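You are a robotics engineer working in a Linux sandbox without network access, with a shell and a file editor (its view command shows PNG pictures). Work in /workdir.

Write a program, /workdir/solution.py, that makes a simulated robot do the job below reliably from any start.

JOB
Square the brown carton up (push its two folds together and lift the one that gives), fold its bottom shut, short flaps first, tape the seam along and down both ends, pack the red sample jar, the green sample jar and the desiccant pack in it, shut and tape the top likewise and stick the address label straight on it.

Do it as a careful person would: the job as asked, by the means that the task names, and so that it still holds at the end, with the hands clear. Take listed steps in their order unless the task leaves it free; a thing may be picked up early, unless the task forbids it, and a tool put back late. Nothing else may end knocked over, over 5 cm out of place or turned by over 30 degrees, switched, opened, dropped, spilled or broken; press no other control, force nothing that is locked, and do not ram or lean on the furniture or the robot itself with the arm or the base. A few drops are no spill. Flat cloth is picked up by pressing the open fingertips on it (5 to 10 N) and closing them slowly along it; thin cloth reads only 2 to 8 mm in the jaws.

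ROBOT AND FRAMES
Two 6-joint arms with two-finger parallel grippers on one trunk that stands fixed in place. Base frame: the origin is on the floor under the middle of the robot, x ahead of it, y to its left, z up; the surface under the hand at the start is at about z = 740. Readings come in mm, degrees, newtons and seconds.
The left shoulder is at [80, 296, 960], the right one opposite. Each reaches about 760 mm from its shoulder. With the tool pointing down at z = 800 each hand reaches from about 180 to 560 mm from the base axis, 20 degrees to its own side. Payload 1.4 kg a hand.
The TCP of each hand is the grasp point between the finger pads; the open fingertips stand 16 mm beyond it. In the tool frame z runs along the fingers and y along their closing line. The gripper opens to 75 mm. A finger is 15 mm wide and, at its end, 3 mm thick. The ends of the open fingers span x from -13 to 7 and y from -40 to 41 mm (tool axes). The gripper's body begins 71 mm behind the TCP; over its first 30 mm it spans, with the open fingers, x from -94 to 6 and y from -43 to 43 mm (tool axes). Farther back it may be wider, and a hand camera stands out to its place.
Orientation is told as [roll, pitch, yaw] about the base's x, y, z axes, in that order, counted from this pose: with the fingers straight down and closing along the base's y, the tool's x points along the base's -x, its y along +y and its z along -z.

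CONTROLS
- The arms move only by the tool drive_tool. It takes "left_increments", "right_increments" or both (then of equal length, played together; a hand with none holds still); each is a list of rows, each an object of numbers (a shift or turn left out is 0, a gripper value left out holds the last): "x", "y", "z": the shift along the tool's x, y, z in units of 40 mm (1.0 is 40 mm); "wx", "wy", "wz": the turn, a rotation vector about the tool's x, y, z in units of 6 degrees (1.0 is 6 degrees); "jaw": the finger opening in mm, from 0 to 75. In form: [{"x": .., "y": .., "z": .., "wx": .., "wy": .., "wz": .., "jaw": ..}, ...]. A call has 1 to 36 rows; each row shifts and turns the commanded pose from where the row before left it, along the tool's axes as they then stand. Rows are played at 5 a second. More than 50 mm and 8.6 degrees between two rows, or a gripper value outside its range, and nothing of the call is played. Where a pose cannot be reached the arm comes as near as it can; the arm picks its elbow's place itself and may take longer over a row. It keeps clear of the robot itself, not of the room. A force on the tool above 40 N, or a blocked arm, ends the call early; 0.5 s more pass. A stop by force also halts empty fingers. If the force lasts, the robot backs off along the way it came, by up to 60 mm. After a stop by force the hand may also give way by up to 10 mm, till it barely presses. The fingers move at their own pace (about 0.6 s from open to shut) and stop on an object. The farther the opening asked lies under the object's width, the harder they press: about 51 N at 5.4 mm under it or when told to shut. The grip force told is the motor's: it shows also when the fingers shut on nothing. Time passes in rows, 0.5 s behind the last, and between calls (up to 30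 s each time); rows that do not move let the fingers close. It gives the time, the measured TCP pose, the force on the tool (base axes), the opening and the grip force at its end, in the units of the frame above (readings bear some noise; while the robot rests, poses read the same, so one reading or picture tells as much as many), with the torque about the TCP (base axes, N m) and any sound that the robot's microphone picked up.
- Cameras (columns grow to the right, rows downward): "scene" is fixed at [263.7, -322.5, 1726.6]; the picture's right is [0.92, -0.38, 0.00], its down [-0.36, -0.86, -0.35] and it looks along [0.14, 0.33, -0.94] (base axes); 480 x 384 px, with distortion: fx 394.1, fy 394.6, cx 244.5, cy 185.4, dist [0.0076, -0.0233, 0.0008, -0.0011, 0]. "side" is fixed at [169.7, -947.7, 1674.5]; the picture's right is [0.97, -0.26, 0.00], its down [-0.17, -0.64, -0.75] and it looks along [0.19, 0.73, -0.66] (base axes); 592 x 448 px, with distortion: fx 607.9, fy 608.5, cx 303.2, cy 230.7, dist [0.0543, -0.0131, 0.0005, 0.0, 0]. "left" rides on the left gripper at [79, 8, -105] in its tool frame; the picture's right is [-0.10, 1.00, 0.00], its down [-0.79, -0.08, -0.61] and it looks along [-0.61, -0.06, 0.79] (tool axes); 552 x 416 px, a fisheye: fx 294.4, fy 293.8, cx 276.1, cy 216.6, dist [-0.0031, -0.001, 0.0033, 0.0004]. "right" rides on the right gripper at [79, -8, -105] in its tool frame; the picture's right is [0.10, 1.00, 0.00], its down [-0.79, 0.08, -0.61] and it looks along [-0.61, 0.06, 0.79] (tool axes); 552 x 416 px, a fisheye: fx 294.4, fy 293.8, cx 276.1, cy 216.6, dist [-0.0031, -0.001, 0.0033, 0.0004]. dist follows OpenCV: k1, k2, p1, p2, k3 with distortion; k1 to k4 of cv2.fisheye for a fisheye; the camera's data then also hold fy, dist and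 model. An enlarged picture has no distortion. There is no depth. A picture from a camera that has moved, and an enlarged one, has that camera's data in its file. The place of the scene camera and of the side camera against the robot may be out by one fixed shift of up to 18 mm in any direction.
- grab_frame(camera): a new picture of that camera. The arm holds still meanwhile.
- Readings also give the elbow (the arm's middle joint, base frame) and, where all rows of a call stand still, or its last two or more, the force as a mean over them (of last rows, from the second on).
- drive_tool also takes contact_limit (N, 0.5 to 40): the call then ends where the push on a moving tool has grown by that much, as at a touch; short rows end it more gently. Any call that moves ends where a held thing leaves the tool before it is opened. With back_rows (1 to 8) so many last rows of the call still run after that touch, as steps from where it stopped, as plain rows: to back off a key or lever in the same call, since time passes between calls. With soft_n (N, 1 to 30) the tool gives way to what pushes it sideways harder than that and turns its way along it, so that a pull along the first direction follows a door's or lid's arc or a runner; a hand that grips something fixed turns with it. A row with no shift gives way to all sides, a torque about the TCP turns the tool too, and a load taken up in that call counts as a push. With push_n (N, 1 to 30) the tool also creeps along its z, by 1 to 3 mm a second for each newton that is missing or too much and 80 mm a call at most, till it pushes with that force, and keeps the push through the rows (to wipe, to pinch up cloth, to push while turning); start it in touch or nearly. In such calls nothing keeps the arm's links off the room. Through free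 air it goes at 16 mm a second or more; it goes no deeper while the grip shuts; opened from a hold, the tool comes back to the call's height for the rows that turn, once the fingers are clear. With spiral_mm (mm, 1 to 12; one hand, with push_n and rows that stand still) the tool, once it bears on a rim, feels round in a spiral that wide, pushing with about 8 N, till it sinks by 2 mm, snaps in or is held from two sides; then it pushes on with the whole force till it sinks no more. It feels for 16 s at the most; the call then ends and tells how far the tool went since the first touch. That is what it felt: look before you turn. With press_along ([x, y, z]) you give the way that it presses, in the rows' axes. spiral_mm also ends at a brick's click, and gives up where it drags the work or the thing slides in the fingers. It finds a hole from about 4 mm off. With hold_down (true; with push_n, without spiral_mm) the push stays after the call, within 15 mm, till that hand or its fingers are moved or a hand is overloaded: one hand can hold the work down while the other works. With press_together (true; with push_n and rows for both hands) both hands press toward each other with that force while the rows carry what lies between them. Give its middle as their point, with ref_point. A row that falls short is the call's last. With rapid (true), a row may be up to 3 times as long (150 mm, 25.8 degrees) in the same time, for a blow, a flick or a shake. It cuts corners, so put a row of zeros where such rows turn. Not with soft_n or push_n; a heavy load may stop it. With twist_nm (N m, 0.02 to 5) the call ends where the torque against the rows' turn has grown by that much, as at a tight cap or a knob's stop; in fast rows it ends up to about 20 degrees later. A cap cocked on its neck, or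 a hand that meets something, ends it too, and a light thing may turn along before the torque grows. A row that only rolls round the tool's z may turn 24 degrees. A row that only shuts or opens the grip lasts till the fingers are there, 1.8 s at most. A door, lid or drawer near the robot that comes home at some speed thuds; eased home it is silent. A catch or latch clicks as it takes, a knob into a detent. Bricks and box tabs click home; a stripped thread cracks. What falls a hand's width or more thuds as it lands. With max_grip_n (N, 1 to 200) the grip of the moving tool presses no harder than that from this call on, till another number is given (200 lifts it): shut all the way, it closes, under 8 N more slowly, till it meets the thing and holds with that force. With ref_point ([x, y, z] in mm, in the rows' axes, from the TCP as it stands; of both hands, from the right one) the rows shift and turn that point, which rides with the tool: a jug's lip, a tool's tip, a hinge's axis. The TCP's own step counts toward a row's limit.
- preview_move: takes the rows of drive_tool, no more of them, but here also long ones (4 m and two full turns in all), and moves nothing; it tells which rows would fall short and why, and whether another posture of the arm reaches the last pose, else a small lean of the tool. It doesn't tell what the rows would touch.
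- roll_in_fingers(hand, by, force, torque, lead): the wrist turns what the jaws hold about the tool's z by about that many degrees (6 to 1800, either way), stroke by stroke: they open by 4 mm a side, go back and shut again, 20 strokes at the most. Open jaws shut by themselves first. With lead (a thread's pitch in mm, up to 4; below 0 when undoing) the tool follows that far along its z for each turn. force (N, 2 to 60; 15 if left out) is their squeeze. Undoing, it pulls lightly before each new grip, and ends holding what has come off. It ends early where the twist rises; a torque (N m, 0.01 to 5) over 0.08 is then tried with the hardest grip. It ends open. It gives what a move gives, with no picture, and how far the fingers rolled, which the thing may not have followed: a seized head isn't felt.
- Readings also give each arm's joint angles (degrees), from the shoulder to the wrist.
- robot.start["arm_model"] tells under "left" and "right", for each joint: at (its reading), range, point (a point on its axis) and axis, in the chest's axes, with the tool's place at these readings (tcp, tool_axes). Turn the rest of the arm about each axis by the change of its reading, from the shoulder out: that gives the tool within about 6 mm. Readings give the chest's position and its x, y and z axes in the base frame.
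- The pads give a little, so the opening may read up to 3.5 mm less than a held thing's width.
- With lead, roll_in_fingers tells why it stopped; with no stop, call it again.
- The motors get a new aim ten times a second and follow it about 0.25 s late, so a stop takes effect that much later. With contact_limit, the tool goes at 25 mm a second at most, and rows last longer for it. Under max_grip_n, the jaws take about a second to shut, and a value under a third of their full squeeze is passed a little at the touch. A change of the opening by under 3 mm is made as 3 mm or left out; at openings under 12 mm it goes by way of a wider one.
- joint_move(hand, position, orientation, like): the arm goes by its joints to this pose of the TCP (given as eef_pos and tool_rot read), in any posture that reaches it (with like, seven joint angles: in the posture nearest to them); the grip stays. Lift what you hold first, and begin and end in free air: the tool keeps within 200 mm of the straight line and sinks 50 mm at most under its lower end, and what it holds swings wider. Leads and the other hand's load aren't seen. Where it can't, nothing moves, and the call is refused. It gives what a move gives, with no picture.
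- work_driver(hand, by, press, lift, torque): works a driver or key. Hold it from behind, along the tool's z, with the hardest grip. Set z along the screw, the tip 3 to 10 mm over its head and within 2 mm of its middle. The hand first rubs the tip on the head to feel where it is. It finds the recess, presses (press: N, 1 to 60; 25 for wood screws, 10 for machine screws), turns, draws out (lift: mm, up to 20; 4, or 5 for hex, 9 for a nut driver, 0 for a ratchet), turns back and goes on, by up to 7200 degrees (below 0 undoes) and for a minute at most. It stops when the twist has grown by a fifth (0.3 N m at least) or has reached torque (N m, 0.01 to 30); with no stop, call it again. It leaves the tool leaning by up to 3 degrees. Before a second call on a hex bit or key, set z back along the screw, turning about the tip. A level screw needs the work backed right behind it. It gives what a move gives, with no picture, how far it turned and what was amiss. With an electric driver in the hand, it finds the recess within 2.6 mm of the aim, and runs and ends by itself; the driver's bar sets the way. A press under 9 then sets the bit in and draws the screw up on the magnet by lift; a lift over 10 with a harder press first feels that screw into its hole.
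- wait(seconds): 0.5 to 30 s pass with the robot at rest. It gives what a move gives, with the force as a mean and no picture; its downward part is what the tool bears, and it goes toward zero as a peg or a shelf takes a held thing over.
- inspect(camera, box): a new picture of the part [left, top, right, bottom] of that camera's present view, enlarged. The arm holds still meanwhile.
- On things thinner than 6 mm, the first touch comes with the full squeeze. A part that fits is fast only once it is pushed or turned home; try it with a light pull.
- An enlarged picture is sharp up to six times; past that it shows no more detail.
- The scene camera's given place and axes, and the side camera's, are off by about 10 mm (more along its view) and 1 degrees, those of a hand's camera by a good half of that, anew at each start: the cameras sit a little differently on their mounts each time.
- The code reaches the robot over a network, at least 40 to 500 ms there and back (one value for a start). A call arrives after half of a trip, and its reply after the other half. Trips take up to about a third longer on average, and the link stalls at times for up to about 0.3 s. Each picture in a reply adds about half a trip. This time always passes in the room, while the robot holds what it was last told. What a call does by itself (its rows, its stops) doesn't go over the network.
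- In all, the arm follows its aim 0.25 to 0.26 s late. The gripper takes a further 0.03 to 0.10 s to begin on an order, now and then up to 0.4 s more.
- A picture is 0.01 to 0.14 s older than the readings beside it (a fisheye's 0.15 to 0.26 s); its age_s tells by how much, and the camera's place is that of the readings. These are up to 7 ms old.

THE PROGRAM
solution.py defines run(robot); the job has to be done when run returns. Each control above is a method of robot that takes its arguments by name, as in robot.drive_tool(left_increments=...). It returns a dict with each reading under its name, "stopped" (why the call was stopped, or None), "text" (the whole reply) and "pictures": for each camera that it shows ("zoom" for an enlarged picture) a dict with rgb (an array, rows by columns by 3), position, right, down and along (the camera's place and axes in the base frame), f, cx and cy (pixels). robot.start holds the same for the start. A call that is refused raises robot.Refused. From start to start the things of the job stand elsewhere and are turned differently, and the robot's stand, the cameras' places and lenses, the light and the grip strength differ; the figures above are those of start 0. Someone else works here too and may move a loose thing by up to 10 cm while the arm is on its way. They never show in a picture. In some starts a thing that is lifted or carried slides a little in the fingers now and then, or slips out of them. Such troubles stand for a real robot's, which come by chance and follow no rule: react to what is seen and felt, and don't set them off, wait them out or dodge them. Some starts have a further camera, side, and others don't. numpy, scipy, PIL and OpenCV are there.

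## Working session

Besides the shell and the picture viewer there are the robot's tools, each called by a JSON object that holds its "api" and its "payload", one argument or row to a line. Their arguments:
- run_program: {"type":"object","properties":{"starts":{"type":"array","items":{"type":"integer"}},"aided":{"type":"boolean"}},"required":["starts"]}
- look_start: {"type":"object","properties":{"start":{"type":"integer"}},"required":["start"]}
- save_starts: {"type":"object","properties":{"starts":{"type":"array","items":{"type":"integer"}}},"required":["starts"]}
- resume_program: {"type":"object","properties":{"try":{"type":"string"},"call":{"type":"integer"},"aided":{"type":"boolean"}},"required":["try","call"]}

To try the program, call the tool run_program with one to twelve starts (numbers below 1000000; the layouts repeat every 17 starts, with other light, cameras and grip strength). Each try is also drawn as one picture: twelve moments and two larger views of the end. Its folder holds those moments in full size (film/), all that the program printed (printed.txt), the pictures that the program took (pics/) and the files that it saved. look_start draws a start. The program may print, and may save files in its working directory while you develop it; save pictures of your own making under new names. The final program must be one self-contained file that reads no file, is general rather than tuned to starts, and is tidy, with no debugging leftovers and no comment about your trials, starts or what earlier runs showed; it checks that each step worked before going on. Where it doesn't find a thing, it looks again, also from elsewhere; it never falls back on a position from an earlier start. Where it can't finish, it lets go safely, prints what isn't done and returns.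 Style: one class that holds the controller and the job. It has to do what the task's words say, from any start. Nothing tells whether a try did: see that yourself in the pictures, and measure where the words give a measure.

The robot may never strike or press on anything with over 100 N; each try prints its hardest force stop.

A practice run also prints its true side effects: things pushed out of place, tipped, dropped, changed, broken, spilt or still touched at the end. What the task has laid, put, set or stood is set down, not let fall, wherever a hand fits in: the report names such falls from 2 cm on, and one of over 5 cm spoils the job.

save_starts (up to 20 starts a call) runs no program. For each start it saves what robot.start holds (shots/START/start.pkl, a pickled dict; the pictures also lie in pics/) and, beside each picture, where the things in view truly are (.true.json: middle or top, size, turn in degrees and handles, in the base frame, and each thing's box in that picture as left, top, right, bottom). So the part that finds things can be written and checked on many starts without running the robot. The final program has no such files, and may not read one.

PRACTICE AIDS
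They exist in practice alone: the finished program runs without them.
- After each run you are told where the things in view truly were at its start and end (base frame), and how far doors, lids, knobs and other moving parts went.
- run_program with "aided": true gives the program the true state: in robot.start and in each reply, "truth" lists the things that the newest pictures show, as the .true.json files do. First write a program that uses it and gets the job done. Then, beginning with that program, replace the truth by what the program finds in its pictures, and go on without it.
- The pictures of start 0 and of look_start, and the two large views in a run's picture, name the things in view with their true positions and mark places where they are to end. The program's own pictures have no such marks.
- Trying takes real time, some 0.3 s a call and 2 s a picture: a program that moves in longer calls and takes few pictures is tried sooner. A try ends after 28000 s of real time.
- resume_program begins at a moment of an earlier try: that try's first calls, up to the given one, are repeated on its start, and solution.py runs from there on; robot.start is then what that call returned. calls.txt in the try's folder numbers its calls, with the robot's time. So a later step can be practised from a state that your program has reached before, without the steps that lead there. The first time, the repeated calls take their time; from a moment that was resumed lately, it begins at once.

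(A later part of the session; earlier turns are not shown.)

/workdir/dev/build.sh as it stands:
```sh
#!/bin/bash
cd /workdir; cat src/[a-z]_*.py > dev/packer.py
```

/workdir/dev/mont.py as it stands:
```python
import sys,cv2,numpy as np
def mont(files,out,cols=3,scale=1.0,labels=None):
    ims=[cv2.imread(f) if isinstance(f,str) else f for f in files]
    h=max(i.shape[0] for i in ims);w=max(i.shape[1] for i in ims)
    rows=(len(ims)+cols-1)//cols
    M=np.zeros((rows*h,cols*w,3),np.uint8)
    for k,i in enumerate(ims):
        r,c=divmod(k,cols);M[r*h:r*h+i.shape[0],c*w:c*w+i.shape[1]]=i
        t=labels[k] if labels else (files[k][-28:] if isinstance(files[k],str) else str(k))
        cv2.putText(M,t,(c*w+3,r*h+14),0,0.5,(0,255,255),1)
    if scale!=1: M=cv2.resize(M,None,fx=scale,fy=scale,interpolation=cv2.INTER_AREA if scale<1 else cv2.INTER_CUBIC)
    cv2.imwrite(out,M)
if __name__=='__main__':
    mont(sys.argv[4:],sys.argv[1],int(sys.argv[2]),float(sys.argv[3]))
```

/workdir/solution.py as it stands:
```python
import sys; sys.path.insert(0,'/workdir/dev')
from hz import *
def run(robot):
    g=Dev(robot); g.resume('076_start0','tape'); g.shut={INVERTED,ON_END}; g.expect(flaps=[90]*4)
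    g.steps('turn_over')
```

```bash
cd /workdir; cat src/d_erect.py src/f_fill.py src/z_tail.py
```

```text
    # ---- erecting the carton

    @staticmethod
    def folds(wall, angle, force, lift=0, out=0, floor=(4, 0)):
        """Both hands on the flat carton's folds, the right one swung up about the lower wall's edge."""
        c, s = cs(angle)
        lean = ry(-25) @ rx(-35) if angle < 40 else ry(-30) @ rx(-52)
        point = (-20, -115 - (163 - min(angle, 5)) * c - 7 * s - out, floor[1] + lift + 138 * s)
        return {LEFT: local(wall, (-20, 118 + out, floor[0] + lift * (out > 0)), lean @ DOWN,
                            (0, -force, -(3 + force / 6) * (force > 0))),
                RIGHT: local(wall, point, ry(-lift / 4 * (out > 0)) @ rx(max(angle - 10, 0) / 3) @ DOWN, (0, force, 0))}

    def squaring(self, wall, angle, force=0, weight=0, out=0, lift=0):
        """The left hand as a stop, and the right one's open fingers astride the tube's upper edge:
        one pushes the wall up, and the other comes down on the roof only to put a weight on it."""
        c, s = cs(angle)
        point = (-20, -115 - max(136 * c, 160 * c - 18) - CARD * s - out, 160 * s - 21 + lift)
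        return {LEFT: self.folds(wall, 0, force, lift, out)[LEFT],
                RIGHT: local(wall, point, ry(-lift / 4) @ rx(22 if weight else 36) @ DOWN, (0, force, -weight),
                             OUTER, (-.07 * weight, 0, 0))}

    @staticmethod
    def locking(wall, angle, force=0, off=4):
        """The left hand on the lying tube's left flap."""
        c, s = cs(angle)
        return local(wall, (-47 - 62 * c - off * s, 115 - 62 * s + off * c, 42),
                     aim(angle * 2 / 3 - 80, 60, 65 + angle * 2 / 9), (force * s, -force * c, 0))

    def raising(self, tube, heading, share, up=18, back=0):
        """The left hand on the lying tube's upper flap, some share of the way to standing it on end."""
        (c, s), tilt = cs(tube[3]), ry(90 * share)
        point = tilt @ (-112, 96 - 80 * c, 80 * s + CARD / 2) + EZ * (vec(84, 131) @ cs(90 * share) + up)
        place = tube[:3] + (vec(*self.home, 0) - 15 * EX - tube[:3]) * share
        return local(place, point, tilt @ aim(heading, min(87, 74 + 50 * share - back / 8 * (share == 0)), 90), at=(0, 0, back))

    def plan_opening(self, flat):
        wall = moved(flat, 0, 80)
        start, hold = self.folds(wall, 0, 0, out=18), self.squaring(wall, 89, 2, 15)
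        return both(start, self.folds(wall, 0, 25, 18), self.folds(wall, 100, 4), self.squaring(wall, 40, out=25),
                    hold | {LEFT: self.locking(wall, 0, off=25)}, hold | {LEFT: self.locking(wall, 105, 5.5)})

    @staticmethod
    def clearance(a, b):
        """Distance between two sets of boxes that stand on the table."""
        grid = np.array([(x, y, -1) for x in np.linspace(-1, 1, 5) for y in np.linspace(-1, 1, 5)])
        return min(distance((u[0][:, None] + (grid * u[2][:, None]) @ u[1].transpose(0, 2, 1)).reshape(-1, 3), v).min()
                   for u, v in ((a, b), (b, a)))

    @staticmethod
    def sweep(start, end):
        """The ground that the flat carton covers on its way."""
        return joined(box(spot(place, (0, 0, 0)), place[2], (131, 197, 30)) for place in np.linspace(start, end, 6))

    def leeway(self, start, end, names=('feeder', 'placard')):
        return self.clearance(self.sweep(start, end), joined(self.things[name] for name in names))

    def choose_home(self):
        """The spot on which the standing carton is worked."""
        spots = [HOME - (0, y) for y in range(0, 61, 10)]
        self.home = max(spots, key=lambda at: min(165, distance(vec(*at, TABLE)[None], self.things['feeder'])[0]))

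    def choose_flat(self):
        """The place at which the flat carton is opened."""
        now = self.carton[:3]
        places = [vec(*place) for place in product((445, 460, 430), range(-290, -100, 15), (0, -10, 10))]
        places.sort(key=lambda place: norm((place - now) * (.3, .3, 1)) + norm((place - (445, -200, 0)) * (1, .5, 3)))

        def room(place, without=('gun', *GOODS)):
            return min(self.room(self.plan_opening(place), ('carton', *without), 0), self.leeway(place, place))

        if (abs(now - (445, -200, 0)) < (35, 105, 14)).all() and room(now) > 4:
            return now
        return next((place for without in ((), GOODS, ('gun', *GOODS)) for place in places if room(place, without) > 7),
                    max(places[:40], key=room))

    def make_room(self, *ways):
        """Put aside the gun and the goods that lie where the carton or the hands have to go; returns that zone.
        The ways are the places through which the flat carton will pass."""
        ground = joined([*(box((*self.home, TABLE), heading, (140, 58, 30)) for heading in range(0, 180, 45)),
                         *map(self.sweep, ways, ways[1:])])
        zone = joined([ground, *(box(spot(flat, centre), flat[2], half) for flat in ways[-1:] for centre, half in (
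            ((-20, 250, 0), (120, 110, 30)), ((20, -210, 0), (65, 35, 30))))])
        for name in ('gun', *GOODS):
            if name in self.things and (self.clearance(ground, self.things[name]) < 4 or ways and self.room(
                    self.plan_opening(ways[-1]), set(self.things) - {name}, 0) < 2):
                self.look_for(name)
                if name == 'gun':
                    self.ready_gun(zone, [FORWARD])
                else:
                    self.put_aside(name, zone)
        return zone

    def plan_slide(self, goal):
        """Places through which the flat carton gets to a goal, past the fixed things and if it can be past all."""
        now = self.carton[:3].copy()
        vias = product((goal[0], now[0]), (goal[1], now[1], -250, -290), (goal[2], now[2], (goal[2] + now[2]) / 2))
        places = [now, goal, *(via for via in map(np.array, vias) if min(norm(via - now), norm(via - goal)) > 20)]
        costs = cdist(places, places) + 80
        for names in (('feeder', 'placard'), ['gun'], *([name] for name in GOODS)):
            least = min(8, self.leeway(now, now, names) - 1, self.leeway(goal, goal, names) - 1)
            for i, j in combinations(range(len(places)), 2):
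                short = max(0, least - self.leeway(places[i], places[j], names))
                costs[[i, j], [j, i]] += (200 + 100 * short * (len(names) > 1)) * (short > 0)
        before, order = dijkstra(costs, indices=1, return_predecessors=True)[1], [0]
        while order[-1] != 1:
            order.append(before[order[-1]])
        return [places[k] for k in order]

    def drag(self, goal):
        """Slide the carton some way toward a place: flat, under two fingertips; standing, between them."""
        now, flat = self.carton[:3].copy(), self.stance == LYING
        end = now + (goal - now) / max(1, abs(goal[2] - now[2]) / 45)
        middle = (now[2] + end[2]) / 2
        across = rz(-middle if flat else wrap(middle + 5, 90) - 5 - middle)

        def tip(hand, posture, share, gap=0, force=0, pull=0):
            side = across @ EY * SIDE[hand]
            point, out = (105 * side + 9 * EZ, EZ) if flat else (side * (118.4, 83.4, 0) + (HINGE[self.stance] - 22) * EZ, side)
            first, second = (now + (end - now) * f for f in (share, share + .01))
            here, there = spot(first, point + gap * out), spot(second, point + gap * out)
            return way(here, aim(*posture), pull * (there - here) / (norm(there - here) + .05) - force * rz(first[2]) @ out)

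        postures = {hand: self.choose(
            [(heading, pitch) for pitch in (10, 25, 40, 55) for heading in (0, -25, -50, 25)] if flat else
            [(wrap(middle + 5, 90) - 5 - SIDE[hand] * turn, pitch) for pitch in (55, 65, 48) for turn in (90, 70, 110, 55, 125)],
            lambda posture: {hand: [tip(hand, posture, f, gap, 6) for f in (0, 1) for gap in (0, 40)]}, opening=0) for hand in HANDS}

        def tips(*arguments):
            return {hand: tip(hand, postures[hand], *arguments) for hand in HANDS}

        self.approach(tips(0, 40), 0)
        self.move(both(tips(0, 1), tips(0, 0, 6), *(tips(f, 0, 6, .6 + 3 * flat) for f in np.linspace(0, 1, 6))), step=10, hold=2)
        self.expect(end)
        self.move(both(tips(1), tips(1, 45)))

    def open_tube(self, strength):
        """Push the two folds together and lift the right one."""
        wall = moved(self.carton, 0, 80)
        self.approach(self.folds(wall, 0, 0, 40, 18), 0)
        self.move(self.folds(wall, 0, 0, out=18, floor=(-3, -6)), step=6, hold=1)
        floor = [self.point(hand)[2] - TABLE for hand in HANDS]

        def push(angle, force, lift=0, out=0):
            return self.folds(wall, angle, force, lift, out, floor)

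        def span():
            return norm(self.point(LEFT) - self.point(RIGHT))

        self.move(both(push(0, 1, 4), push(0, 6, 5)), step=2.5)
        self.move(push(0, 12, 5), step=5, hold=1)
        flat = span()
        require(380 < flat < 410, 'the folds are not between the fingers')
        self.move(both(push(0, 14, 20), push(0, strength, 20)), step=5, hold=2)
        self.move(both(push(10, strength - 3, 4), push(15, 15, 2), push(30, 9)), step=10, hold=1)
        if span() > flat - 5:
            return self.move(both(push(0, 8, 4), push(0, 0, 4), push(0, 0, 40, 18)), step=10)
        self.rival = self.stance, self.carton.copy()
        self.expect(moved(wall, 0, -60), 42)
        self.move(both(push(50, 6), push(70, 5), push(85, 4), push(100, 4)), step=10, hold=1)
        self.move(both(push(80, 0), push(60, 0), push(40, 0, 0, 10), push(35, 0, 20, 25), push(35, 0, 70, 35)), step=12)

    def lock_tube(self):
        """Press the tube square and fold in a short bottom flap, which keeps it so."""
        shear, aimed = self.carton[3], 86
        wall = moved(self.carton, 0, 80 * cs(shear)[0])
        self.approach(self.squaring(wall, shear, out=25, lift=50), {LEFT: 0, RIGHT: 75})
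        self.move(self.squaring(wall, shear, out=15))
        self.move(self.squaring(wall, shear, 3), step=3)
        self.move(both(*(self.squaring(wall, angle, 3.2 / cs(angle)[1]) for angle in np.linspace(shear, aimed, 8))), step=8)
        self.move(self.squaring(wall, aimed, 3, 2), step=8, turn=3)
        for _ in range(4):
            self.move(self.squaring(wall, aimed, 2, 18), step=8, hold=1)
            fold, edge = (self.point(LEFT) - spot(wall, (0, 0, 0))) @ rz(wall[2]), self.point(RIGHT, OUTER)
            short = (((self.point(LEFT) - edge) @ rz(wall[2]))[1] - 240) / 2.4
            aimed += np.clip(short, -8, 8)
            if abs(short) < 1.5:
                break
        require(abs(short) < 5, 'the tube does not get square')
        wall, aimed = moved(wall, 0, fold[1] - 121), aimed - (fold[1] - 121) / 2.4
        self.expect(wall, 90)
        self.move({LEFT: [self.folds(wall, 0, 0, lift, out)[LEFT] for lift, out in ((12, 15), (70, 40))]})
        self.transit(LEFT, self.locking(wall, 0, off=25))
        self.move({LEFT: [self.locking(wall, angle, min(5.5, 2 + angle / 5)) for angle in range(0, 106, 5)]}, step=8, hold=2)
        self.expect(moved(wall, 0, -10), 83, (0, 50, 0, 0))
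        self.move({LEFT: [self.locking(wall, 80), self.locking(wall, 45), self.locking(wall, 0, off=25)]}, step=20)
        self.move({RIGHT: [self.squaring(wall, aimed, weight=.1)[RIGHT], self.squaring(wall, 84)[RIGHT],
                           self.squaring(wall, 80, out=25, lift=60)[RIGHT]]}, step=12)

    def square_up(self):
        strength = 25
        for _ in range(12):
            self.locate()
            shear, flap = self.carton[[3, 5]]
            if abs(shear - 90) < 12 and flap > 30:
                return
            if shear > 10:
                self.lock_tube()
                continue
            flat = self.choose_flat()
            if norm(flat - self.carton[:3]) > 0:
                places = self.plan_slide(flat)
                self.make_room(*places)
                self.drag(places[1])
            else:
                self.make_room(flat, flat)
                self.open_tube(strength)
                strength = min(strength + 2, 29)
        raise RuntimeError('the carton does not stay square')

    def stand_up(self):
        """Take the tube by its upper flap and stand it on end, bottom up."""
        if self.stance != LYING:
            return
        tube = self.carton.copy()

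        def path(heading):
            at = partial(self.raising, tube, heading)
            return [at(0, -10, 60), at(0, 3), *map(at, np.linspace(.05, 1, 11)), at(1, -3), at(1, 0, 60)]

        path = path(self.choose((-65, -72, -58, -80), lambda heading: {LEFT: path(heading)}))
        self.approach({LEFT: path[0]}, 50)
        self.move({LEFT: path[1]})
        self.pinch_card(LEFT)
        self.rival, self.stance = (LYING, tube), INVERTED
        self.expect(vec(*self.home, 90) - 15 * EX, 180 - tube[3], tube[[6, 5, 4, 7]])
        self.move({LEFT: path[2:-2]}, turn=5)
        self.move({LEFT: path[-2]}, step=6)
        self.grip(LEFT, 45)
        self.move({LEFT: path[-1]})
        self.locate()
        require(self.stance == INVERTED, 'the carton does not stand')

    # ---- the goods

    def look_for(self, name):
        """Find a thing again, from above where it was and then from further off."""
        last = self.place[name]
        hand = RIGHT if name == 'gun' or last[1] < -40 else LEFT
        middle = spot(last, (100 * (name == 'gun'), 0, 0))
        self.park(OTHER[hand])
        for shift, height in (((0, 0, 0), 290), ((0, 0, 0), 380), ((-60, -60, 0), 330), ((-60, 80, 0), 330)):
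            place = self.find(name, self.look_from_above(hand, middle + shift, height), last)
            if place is not None:
                return self.note(name, place)
        self.park(hand)
        place = self.find(name, self.view(self.shoot('scene')))
        require(place is not None, f'the {name} is lost')
        self.note(name, place)

    def confirm(self, name, hand):
        """Make sure, from the waiting hand, that a thing has not been moved."""
        seen = self.find(name, self.view(self.shoot(hand)), self.place[name])
        if seen is not None and norm((seen - self.place[name])[:2]) > 12:
            self.note(name, seen)
            raise RuntimeError(f'the {name} has been moved')

    def release(self, hand, opening):
        self.grip(hand, opening, max_grip_n=200)
        self.load[hand] = np.zeros((0, 3))

    @staticmethod
    def holding(name, place, pitch, up=0):
        """A hand on one of the goods; the place's heading is the hand's."""
        return local(place, up * EZ + ((-17, 0, 19) if name == 'pack' else (0, 0, 30)), aim(0, pitch), at=(-4, 0, 2))

    def grasp_at(self, name, place, hand, pitch):
        """The place with the heading from which a hand best gets at one of the goods there, or None."""
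        headings = (place[2], wrap(place[2] + 180)) if name == 'pack' else (0, -30, 30, -60, 60, -90, 90, 45, 120)
        return self.best([vec(*place[:2], heading) for heading in headings],
                         lambda option: {hand: [self.holding(name, option, pitch, up) for up in (0, 70)]},
                         least=2, without=(name,), opening=68)

    def carry(self, name, hand, pitch, pick, drop, floor=0, hover=70):
        self.park(OTHER[hand])
        self.transit(hand, self.holding(name, pick, pitch, 70), jaw=70)
        self.confirm(name, hand)
        self.move({hand: self.holding(name, pick, pitch)}, step=10, hold=1)
        self.grip(hand, 0, max_grip_n=30)
        require(36 < self.width(hand) < 56, f'the {name} is not in the fingers')
        position, axes = self.target[hand][:2]
        self.load[hand] = (corners(self.things.pop(name))[0] - position) @ axes
        self.move({hand: self.holding(name, pick, pitch, 70)})
        self.transit(hand, self.holding(name, drop, pitch, hover), step=25)
        self.move({hand: [self.holding(name, drop, pitch, floor + up) for up in (25, 0)]}, step=10, hold=1)
        require(self.width(hand) > 36, f'the {name} has slipped')
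        self.release(hand, self.width(hand) + 14)
        self.note(name, drop)
        self.move({hand: self.holding(name, drop, pitch, hover)})

    def put_aside(self, name, zone):
        """Move one of the goods to a free spot beside a zone, if it can be to one from which it can be packed."""
        now, reach = self.place[name], 20 * (name == 'pack')
        others = joined(boxes for other, boxes in self.things.items() if other != name)
        spots = np.array(list(product(np.arange(max(self.near_edge + 40, 280), 620, 20),
                                      np.arange(-440, self.place['label'][1] + 200, 20), [TABLE + 20])))
        spots = spots[(distance(spots, zone) > 42 + reach) & (distance(spots, others) > 62 + reach)]
        spots = spots[np.argsort(norm(spots[:, :2] - now[:2]) + 2 * norm(spots[:, :2] - (330, -30)))]
        picks = [(hand, pitch, self.grasp_at(name, now, hand, pitch)) for hand in HANDS for pitch in (10, 25, 40, 48)]
        picks = [pick for pick in picks if pick[2] is not None]
        for handy, at, heading in product((True, False), spots[::2], (60, 30, 90, 0) if name == 'pack' else [0]):
            place = vec(*at[:2], heading)
            if not handy or self.grasp_at(name, place, RIGHT, SLOTS[name][2]) is not None:
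                for hand, pitch, pick in picks:
                    drop = self.grasp_at(name, place, hand, pitch)
                    if drop is not None:
                        return self.carry(name, hand, pitch, pick, drop)
        raise RuntimeError(f'there is no free spot for the {name}')

    def pack(self, name):
        """Set one of the goods into the carton; one that lies too far off is first brought nearer."""
        heading, ahead, pitch = SLOTS[name]
        for _ in range(3):
            self.bring_home(heading)
            self.look_for(name)
            pick = self.grasp_at(name, self.place[name], RIGHT, pitch)
            if pick is not None:
                self.carry(name, RIGHT, pitch, pick, moved(self.facing(heading), ahead, 0), 2 * CARD, 195)
                self.packed.append(name)
                del self.things[name]
                return self.locate()
            self.put_aside(name, self.make_room())
        raise RuntimeError(f'the {name} cannot be brought into the carton')

def run(robot):
    with warnings.catch_warnings():
        warnings.simplefilter('ignore')
        Packer(robot).work()
```

```bash
cd /workdir; cat src/e_close.py; cat dev/hz.py dev/stub.sh dev/go.sh
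```

```text
    # ---- folding the flaps

    def facing(self, heading):
        """Describe the standing carton from the end that lies nearest to a heading."""
        if abs(wrap(self.carton[2] - heading)) > 90:
            self.carton[2] += 180
            self.carton[4:] = np.roll(self.carton[4:], 2)
        self.carton[2] = heading + wrap(self.carton[2] - heading)
        return self.carton[:3].copy()

    def on_flap(self, place, side, angle, along=98, pitch=80, force=0, up=0, back=0, radius=55):
        """A hand that pinches a long flap at some angle; with a force it folds the flap and holds the carton down."""
        bend, (c, s) = rx(side * angle), cs(self.carton[3])
        point = vec(-80 * c * side, 80 * s * side, HINGE[self.stance] + up) + bend @ (along, CARD / 2 * side, radius)
        torque = side * (.5 - .055 * force * cs(angle)[1]) * (force > 0) * EX
        return local(place, point, bend @ aim(180, pitch), -force * EZ, (0, 0, back), torque)

    def bring_home(self, heading):
        """Slide and turn the standing carton to the working spot by one of its long flaps."""
        for _ in range(4):
            now, goal = self.facing(heading), vec(*self.home, heading)
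            if norm((now - goal) * (.7, 1, 2.5)) < 27:
                return
            self.make_room()
            if self.stance in self.shut:
                self.drag(goal)
                self.locate()
                continue
            goal = now + (goal - now) / max(1, abs(goal[2] - now[2]) / 70)

            def path(grasp):
                hand, side, turn, along, pitch = grasp
                angle = self.carton[5 + side]

                def at(share, up, back=0):
                    return self.on_flap(now + (goal - now) * share + (0, 0, turn), side * round(cs(turn)[0]), angle,
                                        along, pitch, 0, up, back)

                return {hand: [at(0, 30, 45), at(0, 0), *(at(f, 4) for f in np.linspace(0, 1, 6)), at(1, -2), at(1, 30, 45)]}

            grasps = product((RIGHT, LEFT), (-1, 1), (0, 180), (0, 40, -40, 90), (20, 35, 50, 65))
            (hand, path), = path(self.choose(sorted(grasps, key=lambda g: abs(g[3])), path)).items()
            self.approach({hand: path[0]}, 60)
            self.move({hand: path[1]})
            self.pinch_card(hand)
            self.expect(goal)
            self.move({hand: path[2:-1]}, hold=1)
            self.grip(hand, 50)
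            self.move({hand: path[-1]})
            self.locate()
        raise RuntimeError('the carton does not get to the working spot')

    def fold_pair(self, place, flaps, hinge, reach, torque, end, postures):
        """Overbend the flaps to the left and right of a place, both at once so that the carton does not slide.
        One that is ahead is pressed nearer to its hinge and harder."""
        rest = dict(zip(HANDS, self.carton[flaps]))
        first = min(rest.values())

        def tip(hand, change, angle, off=4, share=0):
            lead = max(min(rest[hand], 60) - angle, 0)
            (c, s), side, radius = cs(angle + lead), SIDE[hand], reach - lead / 3.5
            point = (0, side * (hinge[0] - radius * s + off * c), HINGE[self.stance] + hinge[1] + radius * c + off * s)
            axes = aim(*vec(*postures[hand]) + (side * change[0], change[1] - max(angle - 70, 0) / 5, 0))
            return local(place, point, axes, vec(0, -side * c, -s) * share * torque / radius)

        def tips(change):
            moments = [(first, 40), (first, 10), (first, 4, .3),
                       *((angle, 4, min(1, .3 + (angle - first) / 10)) for angle in np.linspace(first + 3, end, 15)),
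                       (end - 20, 4), (end - 40, 10), (end - 50, 45)]
            return {hand: [tip(hand, change, *moment) for moment in moments] for hand in HANDS}

        paths = tips(self.choose(product((0, 15, 30), (0, -7, -14)), tips, opening=0))
        self.approach({hand: path[0] for hand, path in paths.items()}, 0)
        self.move({hand: path[1:-3] for hand, path in paths.items()}, step=8, hold=2)
        self.carton[flaps] = end * .55
        self.expect()
        self.move({hand: path[-3:] for hand, path in paths.items()})
        self.locate()

    def fold_short(self):
        if self.carton[[5, 7]].min() < 62:
            self.bring_home(90)
            self.fold_pair(self.facing(90) - (0, 0, 90), [5, 7], (116, -3), 62, 330, 124,
                           {LEFT: (-90, 52, 0), RIGHT: (90, 52, 0)})
            require(self.carton[[5, 7]].min() > 62, 'the short flaps do not stay in')

    def roll_flap(self, flap, rest):
        """Pinch a long flap and fold it as far as it takes to get onto the short ones."""
        self.move({LEFT: flap(rest)})
        self.pinch_card(LEFT)
        self.move({LEFT: [flap(angle, force=5) for angle in np.linspace(rest, 35, 4)]}, step=8, turn=4)
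        require(self.miss(LEFT) < 18, 'a long flap has jammed')

    def overbend(self, flap):
        self.move({LEFT: [flap(55, force=5), flap(77, force=5)]}, step=8, turn=5, hold=1)
        self.move({LEFT: [flap(60, force=2), flap(40)]}, step=8, turn=5)

    def fold_far(self):
        """Overbend the far long flap, while the right hand's open fingers keep the short ones down."""
        if self.carton[[4, 6]].max() > 22:
            return
        self.bring_home(90)
        place, rest = self.facing(90), self.carton[4]
        flap = partial(self.on_flap, place, -1)

        def wedge(height, pitch, y, force=0):
            return local(place, (0, y, HINGE[self.stance] + height), aim(-90, pitch), -force * EZ)

        self.approach({LEFT: flap(rest, 160, up=15), RIGHT: wedge(110, 20, 30)}, {LEFT: 50, RIGHT: 75})
        self.move({RIGHT: [wedge(60, 8, 45), wedge(30, 4, 55), wedge(-28, 4, 55, 6)]}, step=12)
        self.roll_flap(flap, rest)
        self.move({LEFT: [flap(angle, force=5) for angle in (37, 42, 50)],
                   RIGHT: [wedge(10, 6, 55), wedge(55, 10, 50), wedge(110, 20, 35)]}, turn=5)
        self.park(RIGHT)
        self.overbend(flap)
        self.expect(flaps=(40, 85, self.carton[6], 85))
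        self.grip(LEFT, 30)
        self.move({LEFT: flap(40, 160, up=15)}, step=20)
        self.locate()
        require(self.carton[4] > 22, 'the far flap does not stay in')

    def fold_near(self):
        """Overbend the near long flap, and turn the carton by it for taping."""
        if self.carton[[4, 6]].min() > 22:
            return
        self.bring_home(90)
        place, goal = self.facing(90), vec(*self.home, TAPING + 180)
        (far, rest), flap = self.carton[[4, 6]], partial(self.on_flap, place, 1)
        require(far > 22, 'the far flap is open')
        self.approach({LEFT: flap(rest, 160, up=15)}, 50)
        self.roll_flap(flap, rest)
        self.overbend(flap)
        self.expect(goal, flaps=(far, 85, 40, 85))
        flap = partial(self.on_flap, goal, 1, 40)
        self.move({LEFT: [*(self.on_flap(at, 1, 40, up=8) for at in np.linspace(place, goal, 6)), flap(up=-2)]}, turn=5)
        self.grip(LEFT, 24)
        self.move({LEFT: flap(115, radius=105)}, step=20)
        self.locate()
        require(self.carton[[4, 6]].min() > 22, 'the long flaps do not stay in')

    def press_long(self):
        """Press both long flaps right down, so that they come to rest within one hand's span."""
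        self.bring_home(TAPING)
        self.fold_pair(self.facing(TAPING), [6, 4], (81, 0), 58, 600, 90, {LEFT: (-45, 62, -30), RIGHT: (90, 58, 50)})
        require(self.carton[[4, 6]].min() > 40, 'the long flaps spring back too far')

    # ---- taping

    @staticmethod
    def wielding(grasp, roller, axes, force=(0, 0, 0), weight=4.3):
        """The right hand on the gun, whose roller is to be at a point and press with a force."""
        shift, turn = grasp
        torque = np.cross(axes @ (BALANCE - ROLLER) / 1000, weight * EZ)
        return way(roller, axes @ turn, force + weight * EZ, (ROLLER - shift) @ turn, torque)

    def on_gun(self, grasp, place, up=0, weight=0):
        return self.wielding(grasp, spot(place, ROLLER + (29 + up) * EZ), rz(place[2]), weight=weight)

    def gun_room(self, grasp, place):
        return self.room({RIGHT: [self.on_gun(grasp, place, up) for up in (0, 85)]}, ('gun',), 62)

    def take_gun(self, grasp):
        place = self.place['gun']
        self.transit(RIGHT, self.on_gun(grasp, place, 85), jaw=62)
        self.confirm('gun', RIGHT)
        self.move({RIGHT: self.on_gun(grasp, place)}, step=10, hold=1)
        self.grip(RIGHT, 0)
        require(17 < self.width(RIGHT) < 27, 'the gun is not in the fingers')
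        del self.things['gun']
        pitch = rotvec(rz(-place[2]) @ self.pose(RIGHT)[1] @ grasp[1].T)[1]
        self.grasp, self.load[RIGHT] = (grasp[0], ry(pitch) @ grasp[1]), (GUN - grasp[0]) @ grasp[1]

    def sight_gun(self, lifted):
        """See how the gun sits in the fingers: lying, how deep; lifted, how far it has rocked."""
        camera, (shift, turn) = self.view(self.shoot(RIGHT)), self.grasp
        position, axes = self.pose(RIGHT, camera['joints'])

        def grasp(x):
            return shift + x * (1, 1, not lifted), ry(x[2] * lifted) @ turn

        def score(x):
            shift, turn = grasp(x)
            return self.overlap(camera, [(hue, position + (points - 29 * EZ - shift) @ turn @ axes.T) for hue, points in ROLL])

        x = climb(score, (0, 0, 0), (6, 3, 5))[0]
        self.grasp = grasp(x)
        require(norm(x) < 15, 'the gun has slid in the fingers')

    def lay_gun(self, place):
        self.move({RIGHT: [self.on_gun(self.grasp, place, 12, 4.3), self.on_gun(self.grasp, place)]}, step=8, turn=4, hold=1)
        self.release(RIGHT, 62)
        self.note('gun', place)
        self.move({RIGHT: self.on_gun(self.grasp, place, 85)})

    def shift_gun(self, goal):
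        self.take_gun(FORWARD)
        self.move({RIGHT: [self.on_gun(self.grasp, place, 15, 4.3) for place in (self.place['gun'], goal)]}, step=10, turn=4)
        self.lay_gun(goal)
        self.look_for('gun')

    def ready_gun(self, zone, grasps):
        """See that the gun lies clear of a zone, and so that it can be taken by some grasps."""
        def fits(place, margin):
            return (self.clearance(joined([zone, self.things['placard']]), self.bounds('gun', place)) > 2 * margin
                    and min(self.gun_room(grasp, place) for grasp in grasps) > margin)

        if fits(self.place['gun'], 3):
            return
        now = self.place['gun']
        places = [vec(x, now[1] + y, heading) for x in np.arange(max(self.near_edge - 10, 280), 500, 20)
                  for y in range(-160, 121, 20) for heading in (-5, 10, 25, 35, 45)]
        places.sort(key=lambda place: norm(spot(place, BALANCE) - spot(now, BALANCE)) + abs(place[2] - 30))
        goal = next((place for margin in (10, 5) for place in places if fits(place, margin)), None)
        require(goal is not None, 'there is no place for the gun')
        self.shift_gun(goal)

    def tape(self):
        """Hold the long flaps shut and run the gun up the far end, along the seam and down the near end."""
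        self.look_for('gun')
        self.ready_gun(self.make_room(), (FORWARD, REVERSED))
        place, top = self.facing(TAPING), HINGE[self.stance] + CARD
        turn = rz(place[2])

        def roller(x, z, lean, push=0, weight=0):
            return self.wielding(self.grasp, spot(place, (x, 0, top + z)), turn @ rx(90) @ rz(lean - 90), turn @ (push, 0, -weight))

        def rolling():
            return (self.point(RIGHT, (ROLLER - self.grasp[0]) @ self.grasp[1]) - spot(place, top * EZ)) @ turn

        def astride(x, y, z, force=0):
            return local(place, (x, y, top + z), aim(0, 32), -force * EZ)

        def amid(z, force=0):
            return local(place, (-15, 4, top + z), aim(-60, 52 + z / 8, -60), -force * EZ)

        self.approach({LEFT: astride(-75, 0, 100)}, 75)
        self.move({LEFT: [astride(-75, 0, 50 * (1 - f), 14 * f) for f in np.linspace(0, 1, 6)]}, step=10)
        self.move({LEFT: [astride(-75, 0, 0, force) for force in (22, 22, 14)]}, step=10, jaw=45)
        self.expect(flaps=[90] * 4)
        self.shut |= {self.stance, ON_END}
        self.take_gun(REVERSED)
        self.sight_gun(False)
        self.move({RIGHT: self.on_gun(self.grasp, self.place['gun'], 90, 4.3)}, step=12)
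        self.transit(RIGHT, roller(165, -50, 8), step=25)
        self.sight_gun(True)
        self.move({RIGHT: [roller(131, -50, 8), roller(131, -50, 8, -5)]}, step=6, hold=2)
        self.move({RIGHT: [roller(131, -30, 8, -6), roller(131, -8, 8, -6)]}, step=6)
        self.move({RIGHT: [roller(131, -8, 8), roller(135, 36, 8), roller(102, 36, 12)]}, step=8, hold=1)
        self.move({RIGHT: [roller(102, 12, 12), roller(102, 12, 12, 0, 8)]}, step=6, hold=1)
        self.probe()
        require(abs(rolling()[2] - 12) < 10, 'the roller is not on top')
        self.move({RIGHT: roller(45, 12, 15, 0, 10)}, step=6)
        self.move({LEFT: [astride(-75, 0, 0), astride(-85, 0, 30), astride(-140, 60, 60)]}, step=12)
        self.park(LEFT)
        self.move({RIGHT: [roller(-20, 12, 20, 0, 9), roller(-85, 12, 25, 0, 9), roller(-112, 12, 35, 0, 8)]}, step=7, hold=1)
        top += rolling()[2] - 12
        self.move({RIGHT: [roller(-106, 14, 35), roller(-112, 26, 42), roller(-146, 22, 50), roller(-146, -16, 55)]}, step=6)
        self.transit(LEFT, amid(30), jaw=0)
        self.move({LEFT: [amid(0), amid(0, 12)]}, step=8)
        self.probe()
        self.move({RIGHT: [roller(-131, -16, 55), roller(-131, -16, 55, 5.5)]}, step=6, hold=1)
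        self.probe()
        self.move({RIGHT: roller(-131, -55, 58, 5.5)}, step=6, hold=1)
        self.probe()
        self.move({RIGHT: roller(-131, -55, 36, 5)}, step=6, turn=4)
        self.probe()
        self.move({RIGHT: [roller(-131, -55, 36), roller(-170, -55, 45)]}, step=10)
        self.probe()
        self.move({LEFT: [amid(0), amid(30)]})
        self.park(LEFT)
        self.move({RIGHT: roller(-170, 100, 25)}, step=10)
        self.transit(RIGHT, self.on_gun(self.grasp, self.place['gun'], 90, 4.3), step=25)
        self.lay_gun(self.place['gun'])
        self.locate()

    # ---- turning over

    def roll_quarter(self):
        """Squeeze the long walls, with the hands level so that their tips grip, and roll the carton a quarter turn."""
        self.bring_home(TAPING)
        along, low, high, shift, stance = (0, 117, 118.4, 14, ON_END) if self.stance == INVERTED else (-44, 118.4, 98, 0, UPRIGHT)
        start, goal = moved(self.facing(TAPING), along, 0), vec(*self.home, TAPING + 2)

        def squeeze(first, angle, up=0, force=8, out=0, weight=0):
            axes = {LEFT: aim(-45, 78, -45), RIGHT: ry(first + angle) @ rx(90) @ DOWN @ ry(12.5)}
            place, height = start + (goal - start) * angle / 90, vec(low, high) @ cs(angle) + up
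            return {hand: local(place, (0, side * (83.4 + out), height), axes[hand], (0, -side * force, weight), (-5, 0, 16))
                    for hand, side in SIDE.items()}

        at = partial(squeeze, self.choose((248, 243, 253, 258), lambda first: both(
            squeeze(first, 0, 15, 0, 30), squeeze(first, 0), squeeze(first, 45), squeeze(first, 90), squeeze(first, 90, 15, 0, 30))))
        self.approach(at(0, 15, 0, 30), {LEFT: 0, RIGHT: 60})
        self.move(both(at(0, 0, 0, 5), at(0, 0, 0, -1), at(0)), step=6, hold=1)
        require(max(map(self.miss, HANDS)) < 20, 'the carton is not between the fingers')
        self.rival, self.stance = (self.stance, self.carton.copy()), stance
        self.expect(moved(goal, shift, 0), 90, np.zeros(4))
        for angles in ((0, 10, 20), (30, 40, 50), (60, 70, 80, 90)):
            self.move(both(*(at(angle, 16, weight=.9) for angle in angles)), step=10, turn=4)
            self.probe()
            require(max(map(self.miss, HANDS)) < 25, 'the carton has slipped')
        self.move(both(at(90, -3), at(90, -1, 0), at(90, 0, 0, 10), at(90, 15, 0, 30)), step=8)
        self.locate()

    def turn_over(self):
        for _ in range(4):
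            if self.stance != UPRIGHT:
                self.roll_quarter()
        require(self.stance == UPRIGHT, 'the carton is not turned over')

    def probe(self):
        pass
"practice harness around packer.Packer: logs, saved states, truth"
import pickle, builtins, copy, sys, traceback, time, os, warnings
import numpy as np
from packer import *
warnings.simplefilter('ignore'); np.set_printoptions(precision=1,suppress=True,linewidth=220)
def log(*a):
    with open('log.txt','a') as f: builtins.print(*a,file=f)
class Link:
    def __init__(s,robot): s.r=robot; s.start=robot.start; s.Refused=robot.Refused; s.n=0; s.truth={}; s.seen=[]; s.absorb(robot.start); s.t=0
    def absorb(s,r):
        if r.get('truth'): s.seen=[t['name'] for t in r['truth']]; s.truth.update({t['name'].replace('brown carton ','').replace('brown ',''):t|{'n':s.n} for t in r['truth']})
    def __getattr__(s,k):
        def f(**a):
            r=getattr(s.r,k)(**a); s.n+=1; s.absorb(r); s.t=r.get('time_s',s.t); x=r.get('text','')
            if 'out of reach' in x: log(f'#{s.n} SHORT',' | '.join(l for l in x.split('\n') if 'out of reach' in l)[:400])
            if r.get('stopped'): log(f'#{s.n} STOP',r['stopped'][:150])
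            for w in('sound','heard','microphone'):
                if w in x.lower(): log(f'#{s.n} SOUND',[l for l in x.split('\n') if w in l.lower()][0][:120]); break
            return r
        return f
class Dev(Packer):
    def __init__(g,robot): super().__init__(Link(robot)); g.shots=[]
    def mark(g,name,quiet=False):
        d={k:v for k,v in g.__dict__.items() if k not in('robot','shots','clouds','loud')}; d['reading']={k:v for k,v in g.reading.items() if k!='pictures'}
        pickle.dump((d,g.robot.n,g.robot.truth),open(f'at_{name}.pkl','wb')); quiet or log(f'== {name} call {g.robot.n} t={g.robot.t}')
    def resume(g,run,name):
        d,g.robot.n,g.robot.truth=pickle.load(open(f'/workdir/runs/{run}/at_{name}.pkl','rb')); g.__dict__.update(d)
        if type(g.robot.r).__name__=='Fake': g.robot.r.adopt(g)
    def parked(g,n):
        g.command=dict(PARKED); g.resync_targets(); g.robot.n=n; g.reading=g.robot.start
    def shoot(g,*a,**k):
        p=super().shoot(*a,**k); g.shots.append((g.robot.n,{k:v for k,v in p.items() if k not in('light','warm','hues','evidence')},copy.deepcopy(g.robot.truth))); return p
    def T(g,n): return g.robot.truth.get(n)
    def mine(g,x):
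        "a true place in the program's frame"
        true,pl=g.gauge; return moved(pl,*((vec(*x[:2],TABLE)-spot(true,(0,0,0)))@rz(true[2]))[:2],x[2]-true[2])
    def calibrate(g):
        super().calibrate(); t=g.T('carton')
        if t: g.gauge=moved((*t['centre'][:2],t['yaw']),80,0,90),g.carton[:3].copy(); log('gauge',g.gauge[1]-g.gauge[0])
    def angs(g,tag='',fresh=True):
        if not g.robot.truth: return
        if fresh: g.robot.grab_frame(camera='scene')
        o=[''.join(w[0] for w in n.split())+'='+str(round(t['now'])) for n,t in sorted(g.robot.truth.items()) if 'now' in t and t['n']>=g.robot.n-2*(not fresh) and n not in('back wall','left wall') and (abs(t['now'])>3.5)]
        a,b,c=g.T('left wall'),g.T('right wall'),g.T('carton'); m=''
        if a and b and hasattr(g,'gauge'): m=(vec(*a['centre'])+b['centre'])/2; m=f"{g.mine((*m[:2],c['yaw']))} z={m[2]:.0f} tilt={c['tilt']}"+'?'*(min(a['n'],b['n'],c['n'])<g.robot.n-2)
        log(f'#{g.robot.n}',tag,*o,m)
    def locate(g,*a,**k):
        try: super().locate(*a,**k)
        finally: g.angs(f'seen {g.carton.round().astype(int)} |',False); g.mark(str(g.robot.n),True)
    def measure(g,cams):
        pickle.dump((g.stance,g.carton.copy(),g.rival),open(f'prior_{g.robot.n}.pkl','wb')); g.shares=super().measure(cams)
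    def peek(g,cam='side',at=None,r=220):
        if type(g.robot.r).__name__=='Fake': return
        if cam in HANDS or at is None: g.robot.grab_frame(camera=cam); return
        cam=cam if cam in g.given else 'scene'; g.mount.setdefault(cam,np.zeros(6)); Packer.shoot(g,cam,vec(*at),r)
    def st(g,h,tag=''):
        p,R=g.pose(h); t=g.target[h]; log(f"#{g.robot.n} {tag} {h[0]} tip={g.point(h)} e={p-t[0]} er={rotvec(R@t[1].T)} F={vec(*g.reading[h+'_ft_force'])} w={g.width(h)}")
    def steps(g,*names):
        try:
            for n in names:
                if callable(n): n(g); g.mark(n.__name__)
                else: getattr(g,n.split(':')[0].rstrip('2'))(*n.split(':')[1:]); g.mark(n.replace(':','_'))
        except Exception as e: log('FAILED',repr(e),[f'{f.name}:{f.lineno}' for f in traceback.extract_tb(e.__traceback__)[1:]],'\n  ',traceback.extract_tb(e.__traceback__)[-1 if type(e)!=RuntimeError else max(-2,-len(traceback.extract_tb(e.__traceback__)))].line); g.mark('failed')
        pickle.dump(g.shots,open('shots.pkl','wb'))
    loud=False
    def move(g,paths,**k):
        try: super().move(paths,**k)
        finally:
            if g.loud:
                f=sys._getframe(1); g.angs(f'{f.f_code.co_name}:{f.f_lineno}',g.loud>1) if g.loud>1 else 0
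                for h in paths: g.st(h,f'{f.f_code.co_name}:{f.f_lineno}')
    def probe(g,tag=''):
        if type(g.robot.r).__name__=='Fake': return
        f=sys._getframe(1); g.peek('side',spot(g.carton,(0,0,HINGE[g.stance]+40)),230); g.angs(f'probe {f.f_code.co_name}:{f.f_lineno}',False)
        for h in HANDS:
            if norm(g.command[h]-PARKED[h])>1: g.st(h)
        if g.grasp is not None and len(g.load[RIGHT]):
            at=(ROLLER-g.grasp[0])@g.grasp[1]; o=spot(g.carton,(0,0,HINGE[g.stance]+CARD)); C=rz(g.carton[2]); mine=[(g.point(RIGHT,(p-g.grasp[0])@g.grasp[1])-o)@C for p in(ROLLER,vec(93.5,18.2,0),vec(0,0,0))]
            log('   roller,centre,handle',*mine,'z axis',g.pose(RIGHT)[1]@g.grasp[1].T@EZ@C)
            t,a,b,c=g.T('blue tape gun'),g.T('left wall'),g.T('right wall'),g.T('carton')
            if t and t['n']>=g.robot.n-1:
                m=(vec(*a['centre'])+b['centre'])/2; m[2]=o[2]; C=rz(-35+wrap(c['yaw']+35,180))
                log('   TRUE centre,handle',*[(vec(*x)-m)@C for x in(t['centre'],*t.get('handles',[]))],'tilt',t['tilt'],'yaw',t['yaw'],c['yaw'])
    def sight_gun(g,lifted):
        a=g.grasp
        try: super().sight_gun(lifted)
        finally: log('   sight',lifted,g.grasp[0],rotvec(g.grasp[1]@REVERSED[1].T),'was',a[0],rotvec(a[1]@REVERSED[1].T))
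#!/bin/bash
# stub.sh RUN MARK 'steps...' [loud]
cat > /workdir/solution.py <<X
import sys; sys.path.insert(0,'/workdir/dev')
from hz import *
def run(robot):
    g=Dev(robot); g.loud=${4:-0}
    $( [ "$1" != - ] && echo "g.resume('$1','$2')" )
    g.steps($3)
X
cd /workdir; bash dev/build.sh
#!/bin/bash
# go.sh [n last pictures] [cols] [scale] [run glob]: log and montage of the last run
cd /workdir; rm -f /tmp/m.png; d=$(ls -d runs/${4:-*} | tail -1); echo $d; sed 's/array//g; s/  */ /g' $d/log.txt | cut -c1-${W:-210} | tail -${L:-60}
[ "${1:-0}" -gt 0 ] && python3 dev/mont.py /tmp/m.png ${2:-4} ${3:-0.7} $(ls $d/pics/*.png | grep -v "${X:-zzz}" | tail -$1); true
```

```bash
cd /workdir; bash dev/stub.sh 085_start0 turn_over "'pack:red','pack:green','pack:pack'"; cat dev/dry.py; timeout 500 python3 dev/dry.py 0 2>&1 | tail -30
```

```text
"python3 dry.py STARTS : runs solution.py on the kinematic stand-in, believing what is expected"
import sys,os,glob,json,importlib; sys.path[:0]=['/workdir/dev','/workdir']; os.makedirs('/tmp/dry',exist_ok=True); os.chdir('/tmp/dry')
import hz,packer
from hz import *
from fake import Fake
def layout(s):
    l={}
    for f in glob.glob(f'/workdir/shots/{s}/**/*.true.json',recursive=True):
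        d=json.load(open(f)); l.update({t['name']:t for t in(d if isinstance(d,list) else d['things'])})
    P=lambda n,d=0:vec(*l[n]['centre'][:2],wrap(l[n]['yaw']+d)); a,b=(vec(*l['brown carton '+n]['centre']) for n in('left wall','back wall')) if 'brown carton' not in l else (0,0)
    flat=moved(P('brown carton'),80,0,90) if 'brown carton' in l else moved((*a[:2],np.degrees(np.arctan2(*(a-b)[1::-1]))-90),0,-115)
    G=pickle.load(open('/workdir/dev/guns.pkl','rb'))
    return flat,dict(label=P('address label',90),red=P('red sample jar'),green=P('green sample jar'),pack=P('desiccant pack'),gun=G.get(s,vec(flat[0]-65,flat[1]-369,10)))
AP=int(os.environ.get('AP',12))
class Dry(Dev):
    S=0
    def calibrate(g):
        g.park(); g.carton=np.r_[layout(g.S)[0],2,0,0,0,0]; g.note_placard(g.carton)
    def survey(g):
        for n,p in layout(g.S)[1].items(): g.note(n,p)
        g.surveyed()
    def shoot(g,n,*a): return {'name':n}
    def view(g,p): return p
    def find(g,name,camera,near=None): return g.place[name]
    def locate(g,*a,**k): g.park(); g.rival=None; g.expect()
    def glance(g,*a): pass
    def angs(g,*a,**k): pass
    def st(g,*a): pass
    def mark(g,name,quiet=False):
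        if name in('failed','tape2','label') or os.environ.get('V'): hz.log(f'== {name} call {g.robot.n} t={g.robot.t} cpu={time.process_time()-g.t0:.0f}')
    def move(g,paths,**k):
        def off(h,w): return norm(forward(h,g.solve(h,w)[0])[0]-forward(h,g.solve(h,(*w[:2],np.zeros(6)))[0])[0])
        for h,p in paths.items():
            o=[off(h,w) for w in (p if isinstance(p,list) else [p])]; f=sys._getframe(1)
            if max(o)-off(h,g.target[h])>85 or o[-1]>102: hz.log('  OFFSET',f.f_code.co_name,f.f_lineno,h,round(off(h,g.target[h])),round(max(o)),round(o[-1]))
        Packer.move(g,paths,**k)
    def point(g,h,at=TIP): t=g.target[h]; return t[0]+t[1]@at
    def miss(g,h): return 0
    def width(g,h): return g.fakew
    def pinch_card(g,h): g.grip(h,0)
    def carry(g,*a): g.fakew=48; hz.log(' carry',*a[:5]); super().carry(*a)
    def take_gun(g,gr): g.fakew=22; super().take_gun(gr)
    def shift_gun(g,p): hz.log(' gun',g.place['gun'],p); super().shift_gun(p)
    def probe(g): pass
    def sight_gun(g,l): pass
    def play(g,paths,jaw=None):
        worst={}
        N=len(next(iter(paths.values()))); names=[n for n in g.things if n!='carton']
        if sys._getframe(1).f_code.co_name=='move':
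            for i in range(0,N,2):
                B={h:g.body(h,q=(paths[h][i] if h in paths else g.command[h])-yielding(h,g.command[h],g.target[h][2])[1]) for h in HANDS}
                C=[g.body(h,q=paths[h][i] if h in paths else g.command[h]) for h in HANDS]
                for k,v in [('hla'[u]+'hla'[w],min(cdist(a[u],b[w]).min(initial=999) for a,b in(B.values(),C))-(7,-5,66)[u]-(7,-5,66)[w]-AP) for u in range(3) for w in range(3)]+[(h[0]+':'+n,v) for h in paths for n,v in zip(['self']+names,g.gaps(B[h],[g.things[n] for n in names])[1:])]: worst[k]=min(worst.get(k,99),round(v))
            f=sys._getframe(3); worst={k:v+AP*(':' not in k) for k,v in worst.items() if v<4 and not(f.f_code.co_name in('carry','take_gun','lay_gun') and k[2:] in(f.f_locals.get('name','gun'),))}
            if worst: hz.log('  tight',f.f_code.co_name,f.f_lineno,worst)
        super().play(paths,jaw)
    def drag(g,p): hz.log(' drag',g.carton[:3],p); super().drag(p)
    def grip(g,h,w,**k): super().grip(h,w,**k)
if __name__=='__main__':
    hz.Dev=Dry; hz.log=lambda *a:print(*a); import solution
    for s in(range(17) if sys.argv[1]=='all' else map(int,sys.argv[1].split(','))):
        print('-- start',s,flush=True); Dry.S=s; Dry.t0=time.process_time(); solution.run(Fake(pickle.load(open(f'/workdir/shots/{s}/start.pkl','rb'))))
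-- start 0
 carry red right 45 [295. 235.  60.] [ 516.2 -166.   -30.8]
 carry green left 25 [419. 185.   0.] [321.  20.  60.]
 carry green right 10 [321.  20.  60.] [ 467.2 -136.8  -30.8]
 carry pack left 10 [425. 301.   6.] [301.  40.  60.]
 carry pack right 30 [301.  40.  60.] [455. -68.  90.]
```

{"api": "resume_program", "payload": {
  "try": "085_start0",
  "call": 281,
  "aided": true
}}

```text
start 0: the program ran to its end; ended at 757 s after 92 calls; force stops 0; side effects: none; picture: runs/086_start0/film.png
truly, at the start (base frame, mm): brown carton middle [412.0, -70.0, 742.0], turned -90.0 degrees; red sample jar middle [300.0, 237.0, 760.0], turned 121.0 degrees; brown carton inside top [367.0, -70.0, 823.0], turned -90.0 degrees; green sample jar middle [424.0, 189.0, 760.0], turned -6.0 degrees; desiccant pack middle [430.0, 304.0, 752.0], turned -174.0 degrees; address label middle [527.0, 190.0, 815.0], turned -90.0 degrees; brown carton left bottom flap middle [325.0, -35.0, 748.0], turned to 0.0 degrees (shut 90.0, open 0.0); brown carton front bottom flap middle [321.0, -70.0, 742.0], turned to 0.0 degrees (shut 90.0, open 0.0); brown carton left wall middle [412.0, -35.0, 748.0], turned to 2.0 degrees (shut 90.0, open 0.0); brown carton back bottom flap middle [321.0, -230.0, 751.0], turned to 0.0 degrees (shut 90.0, open 0.0); brown carton right bottom flap middle [324.0, -265.0, 745.0], turned to -0.0 degrees (shut 90.0, open 0.0); brown carton back wall middle [412.0, -230.0, 751.0], turned to 178.0 degrees (shut 90.0, open 0.0); brown carton left top flap middle [499.0, -35.0, 748.0], turned to 0.0 degrees (shut 90.0, open 0.0); brown carton front top flap middle [503.0, -70.0, 742.0], turned to 0.0 degrees (shut 90.0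, open 0.0); brown carton right wall middle [412.0, -265.0, 745.0], turned to 2.0 degrees (shut 90.0, open 0.0); brown carton back top flap middle [503.0, -230.0, 751.0], turned to 0.0 degrees (shut 90.0, open 0.0)
truly, at the end (base frame, mm): brown carton middle [384.0, -132.0, 792.0], turned 92.0 degrees; red sample jar middle [473.0, -195.0, 767.0], turned -24.0 degrees; brown carton inside top [466.0, -129.0, 748.0], turned 92.0 degrees; green sample jar middle [469.0, -138.0, 764.0], turned -113.0 degrees; desiccant pack middle [463.0, -67.0, 759.0], turned -90.0 degrees; address label middle [527.0, 190.0, 815.0], turned -90.0 degrees; label feeder middle [553.0, 190.0, 777.0], turned -90.0 degrees; brown carton front top flap middle [385.0, -132.0, 884.0], turned to 1.4 degrees (shut 90.0, open 0.0); brown carton right top flap middle [462.0, -10.0, 880.0], turned to 0.6 degrees (shut 90.0, open 0.0); brown carton left top flap middle [470.0, -243.0, 880.0], turned to 0.0 degrees (shut 90.0, open 0.0); brown carton right wall middle [462.0, -10.0, 792.0], turned to 88.0 degrees (shut 90.0, open 0.0); brown carton back top flap middle [547.0, -121.0, 884.0], turned to 1.3 degrees (shut 90.0, open 0.0)
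truly, parts that move: brown carton left bottom flap turns from 90 (shut) to 0 (open) degrees: 0 at the start, 0 to 90 on the way, 89.7 at the end; brown carton front bottom flap turns from 90 (shut) to 0 (open) degrees: 0 at the start, 0 to 90.2 on the way, 90 at the end; brown carton left wall turns from 90 (shut) to 0 (open) degrees: 2 at the start, 2 to 88 on the way, 88 at the end; brown carton back bottom flap turns from 90 (shut) to 0 (open) degrees: 0 at the start, 0 to 90.3 on the way, 90 at the end; brown carton right bottom flap turns from 90 (shut) to 0 (open) degrees: -0 at the start, -0 to 90 on the way, 89.7 at the end; brown carton back wall turns from 90 (shut) to 0 (open) degrees: 178 at the start, 92 to 178 on the way, 92 at the end; brown carton left top flap turns from 90 (shut) to 0 (open) degrees: 0 at the start, 0 to 0 on the way, 0 at the end; brown carton front top flap turns from 90 (shut) to 0 (open) degrees: 0 at the start, 0 to 3.6 on the way, 1.4 at the end
```

```bash
cd /workdir; X='_left\|_right' bash dev/go.sh 6 3 0.7
```

```text
runs/086_start0
#297 seen [ 454 -129 -31 89 1 2 3 2] | rw=88 [ 452.3 -127.8 148.6] z=792 tilt=90?
== pack_red call 297 t=588.9
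#335 seen [ 455 -130 -31 89 1 1 3 2] | rw=88 [ 453.3 -128.3 148.6] z=792 tilt=90?
== pack_green call 335 t=674.0
#346 seen [ 459 -131 92 88 2 3 3 1] | rw=88 [ 458.3 -129.3 91.6] z=792 tilt=90?
#373 seen [ 460 -131 92 88 2 3 4 1] | rw=88 [ 458.8 -130.3 91.6] z=792 tilt=90?
== pack_pack call 373 t=756.5
```

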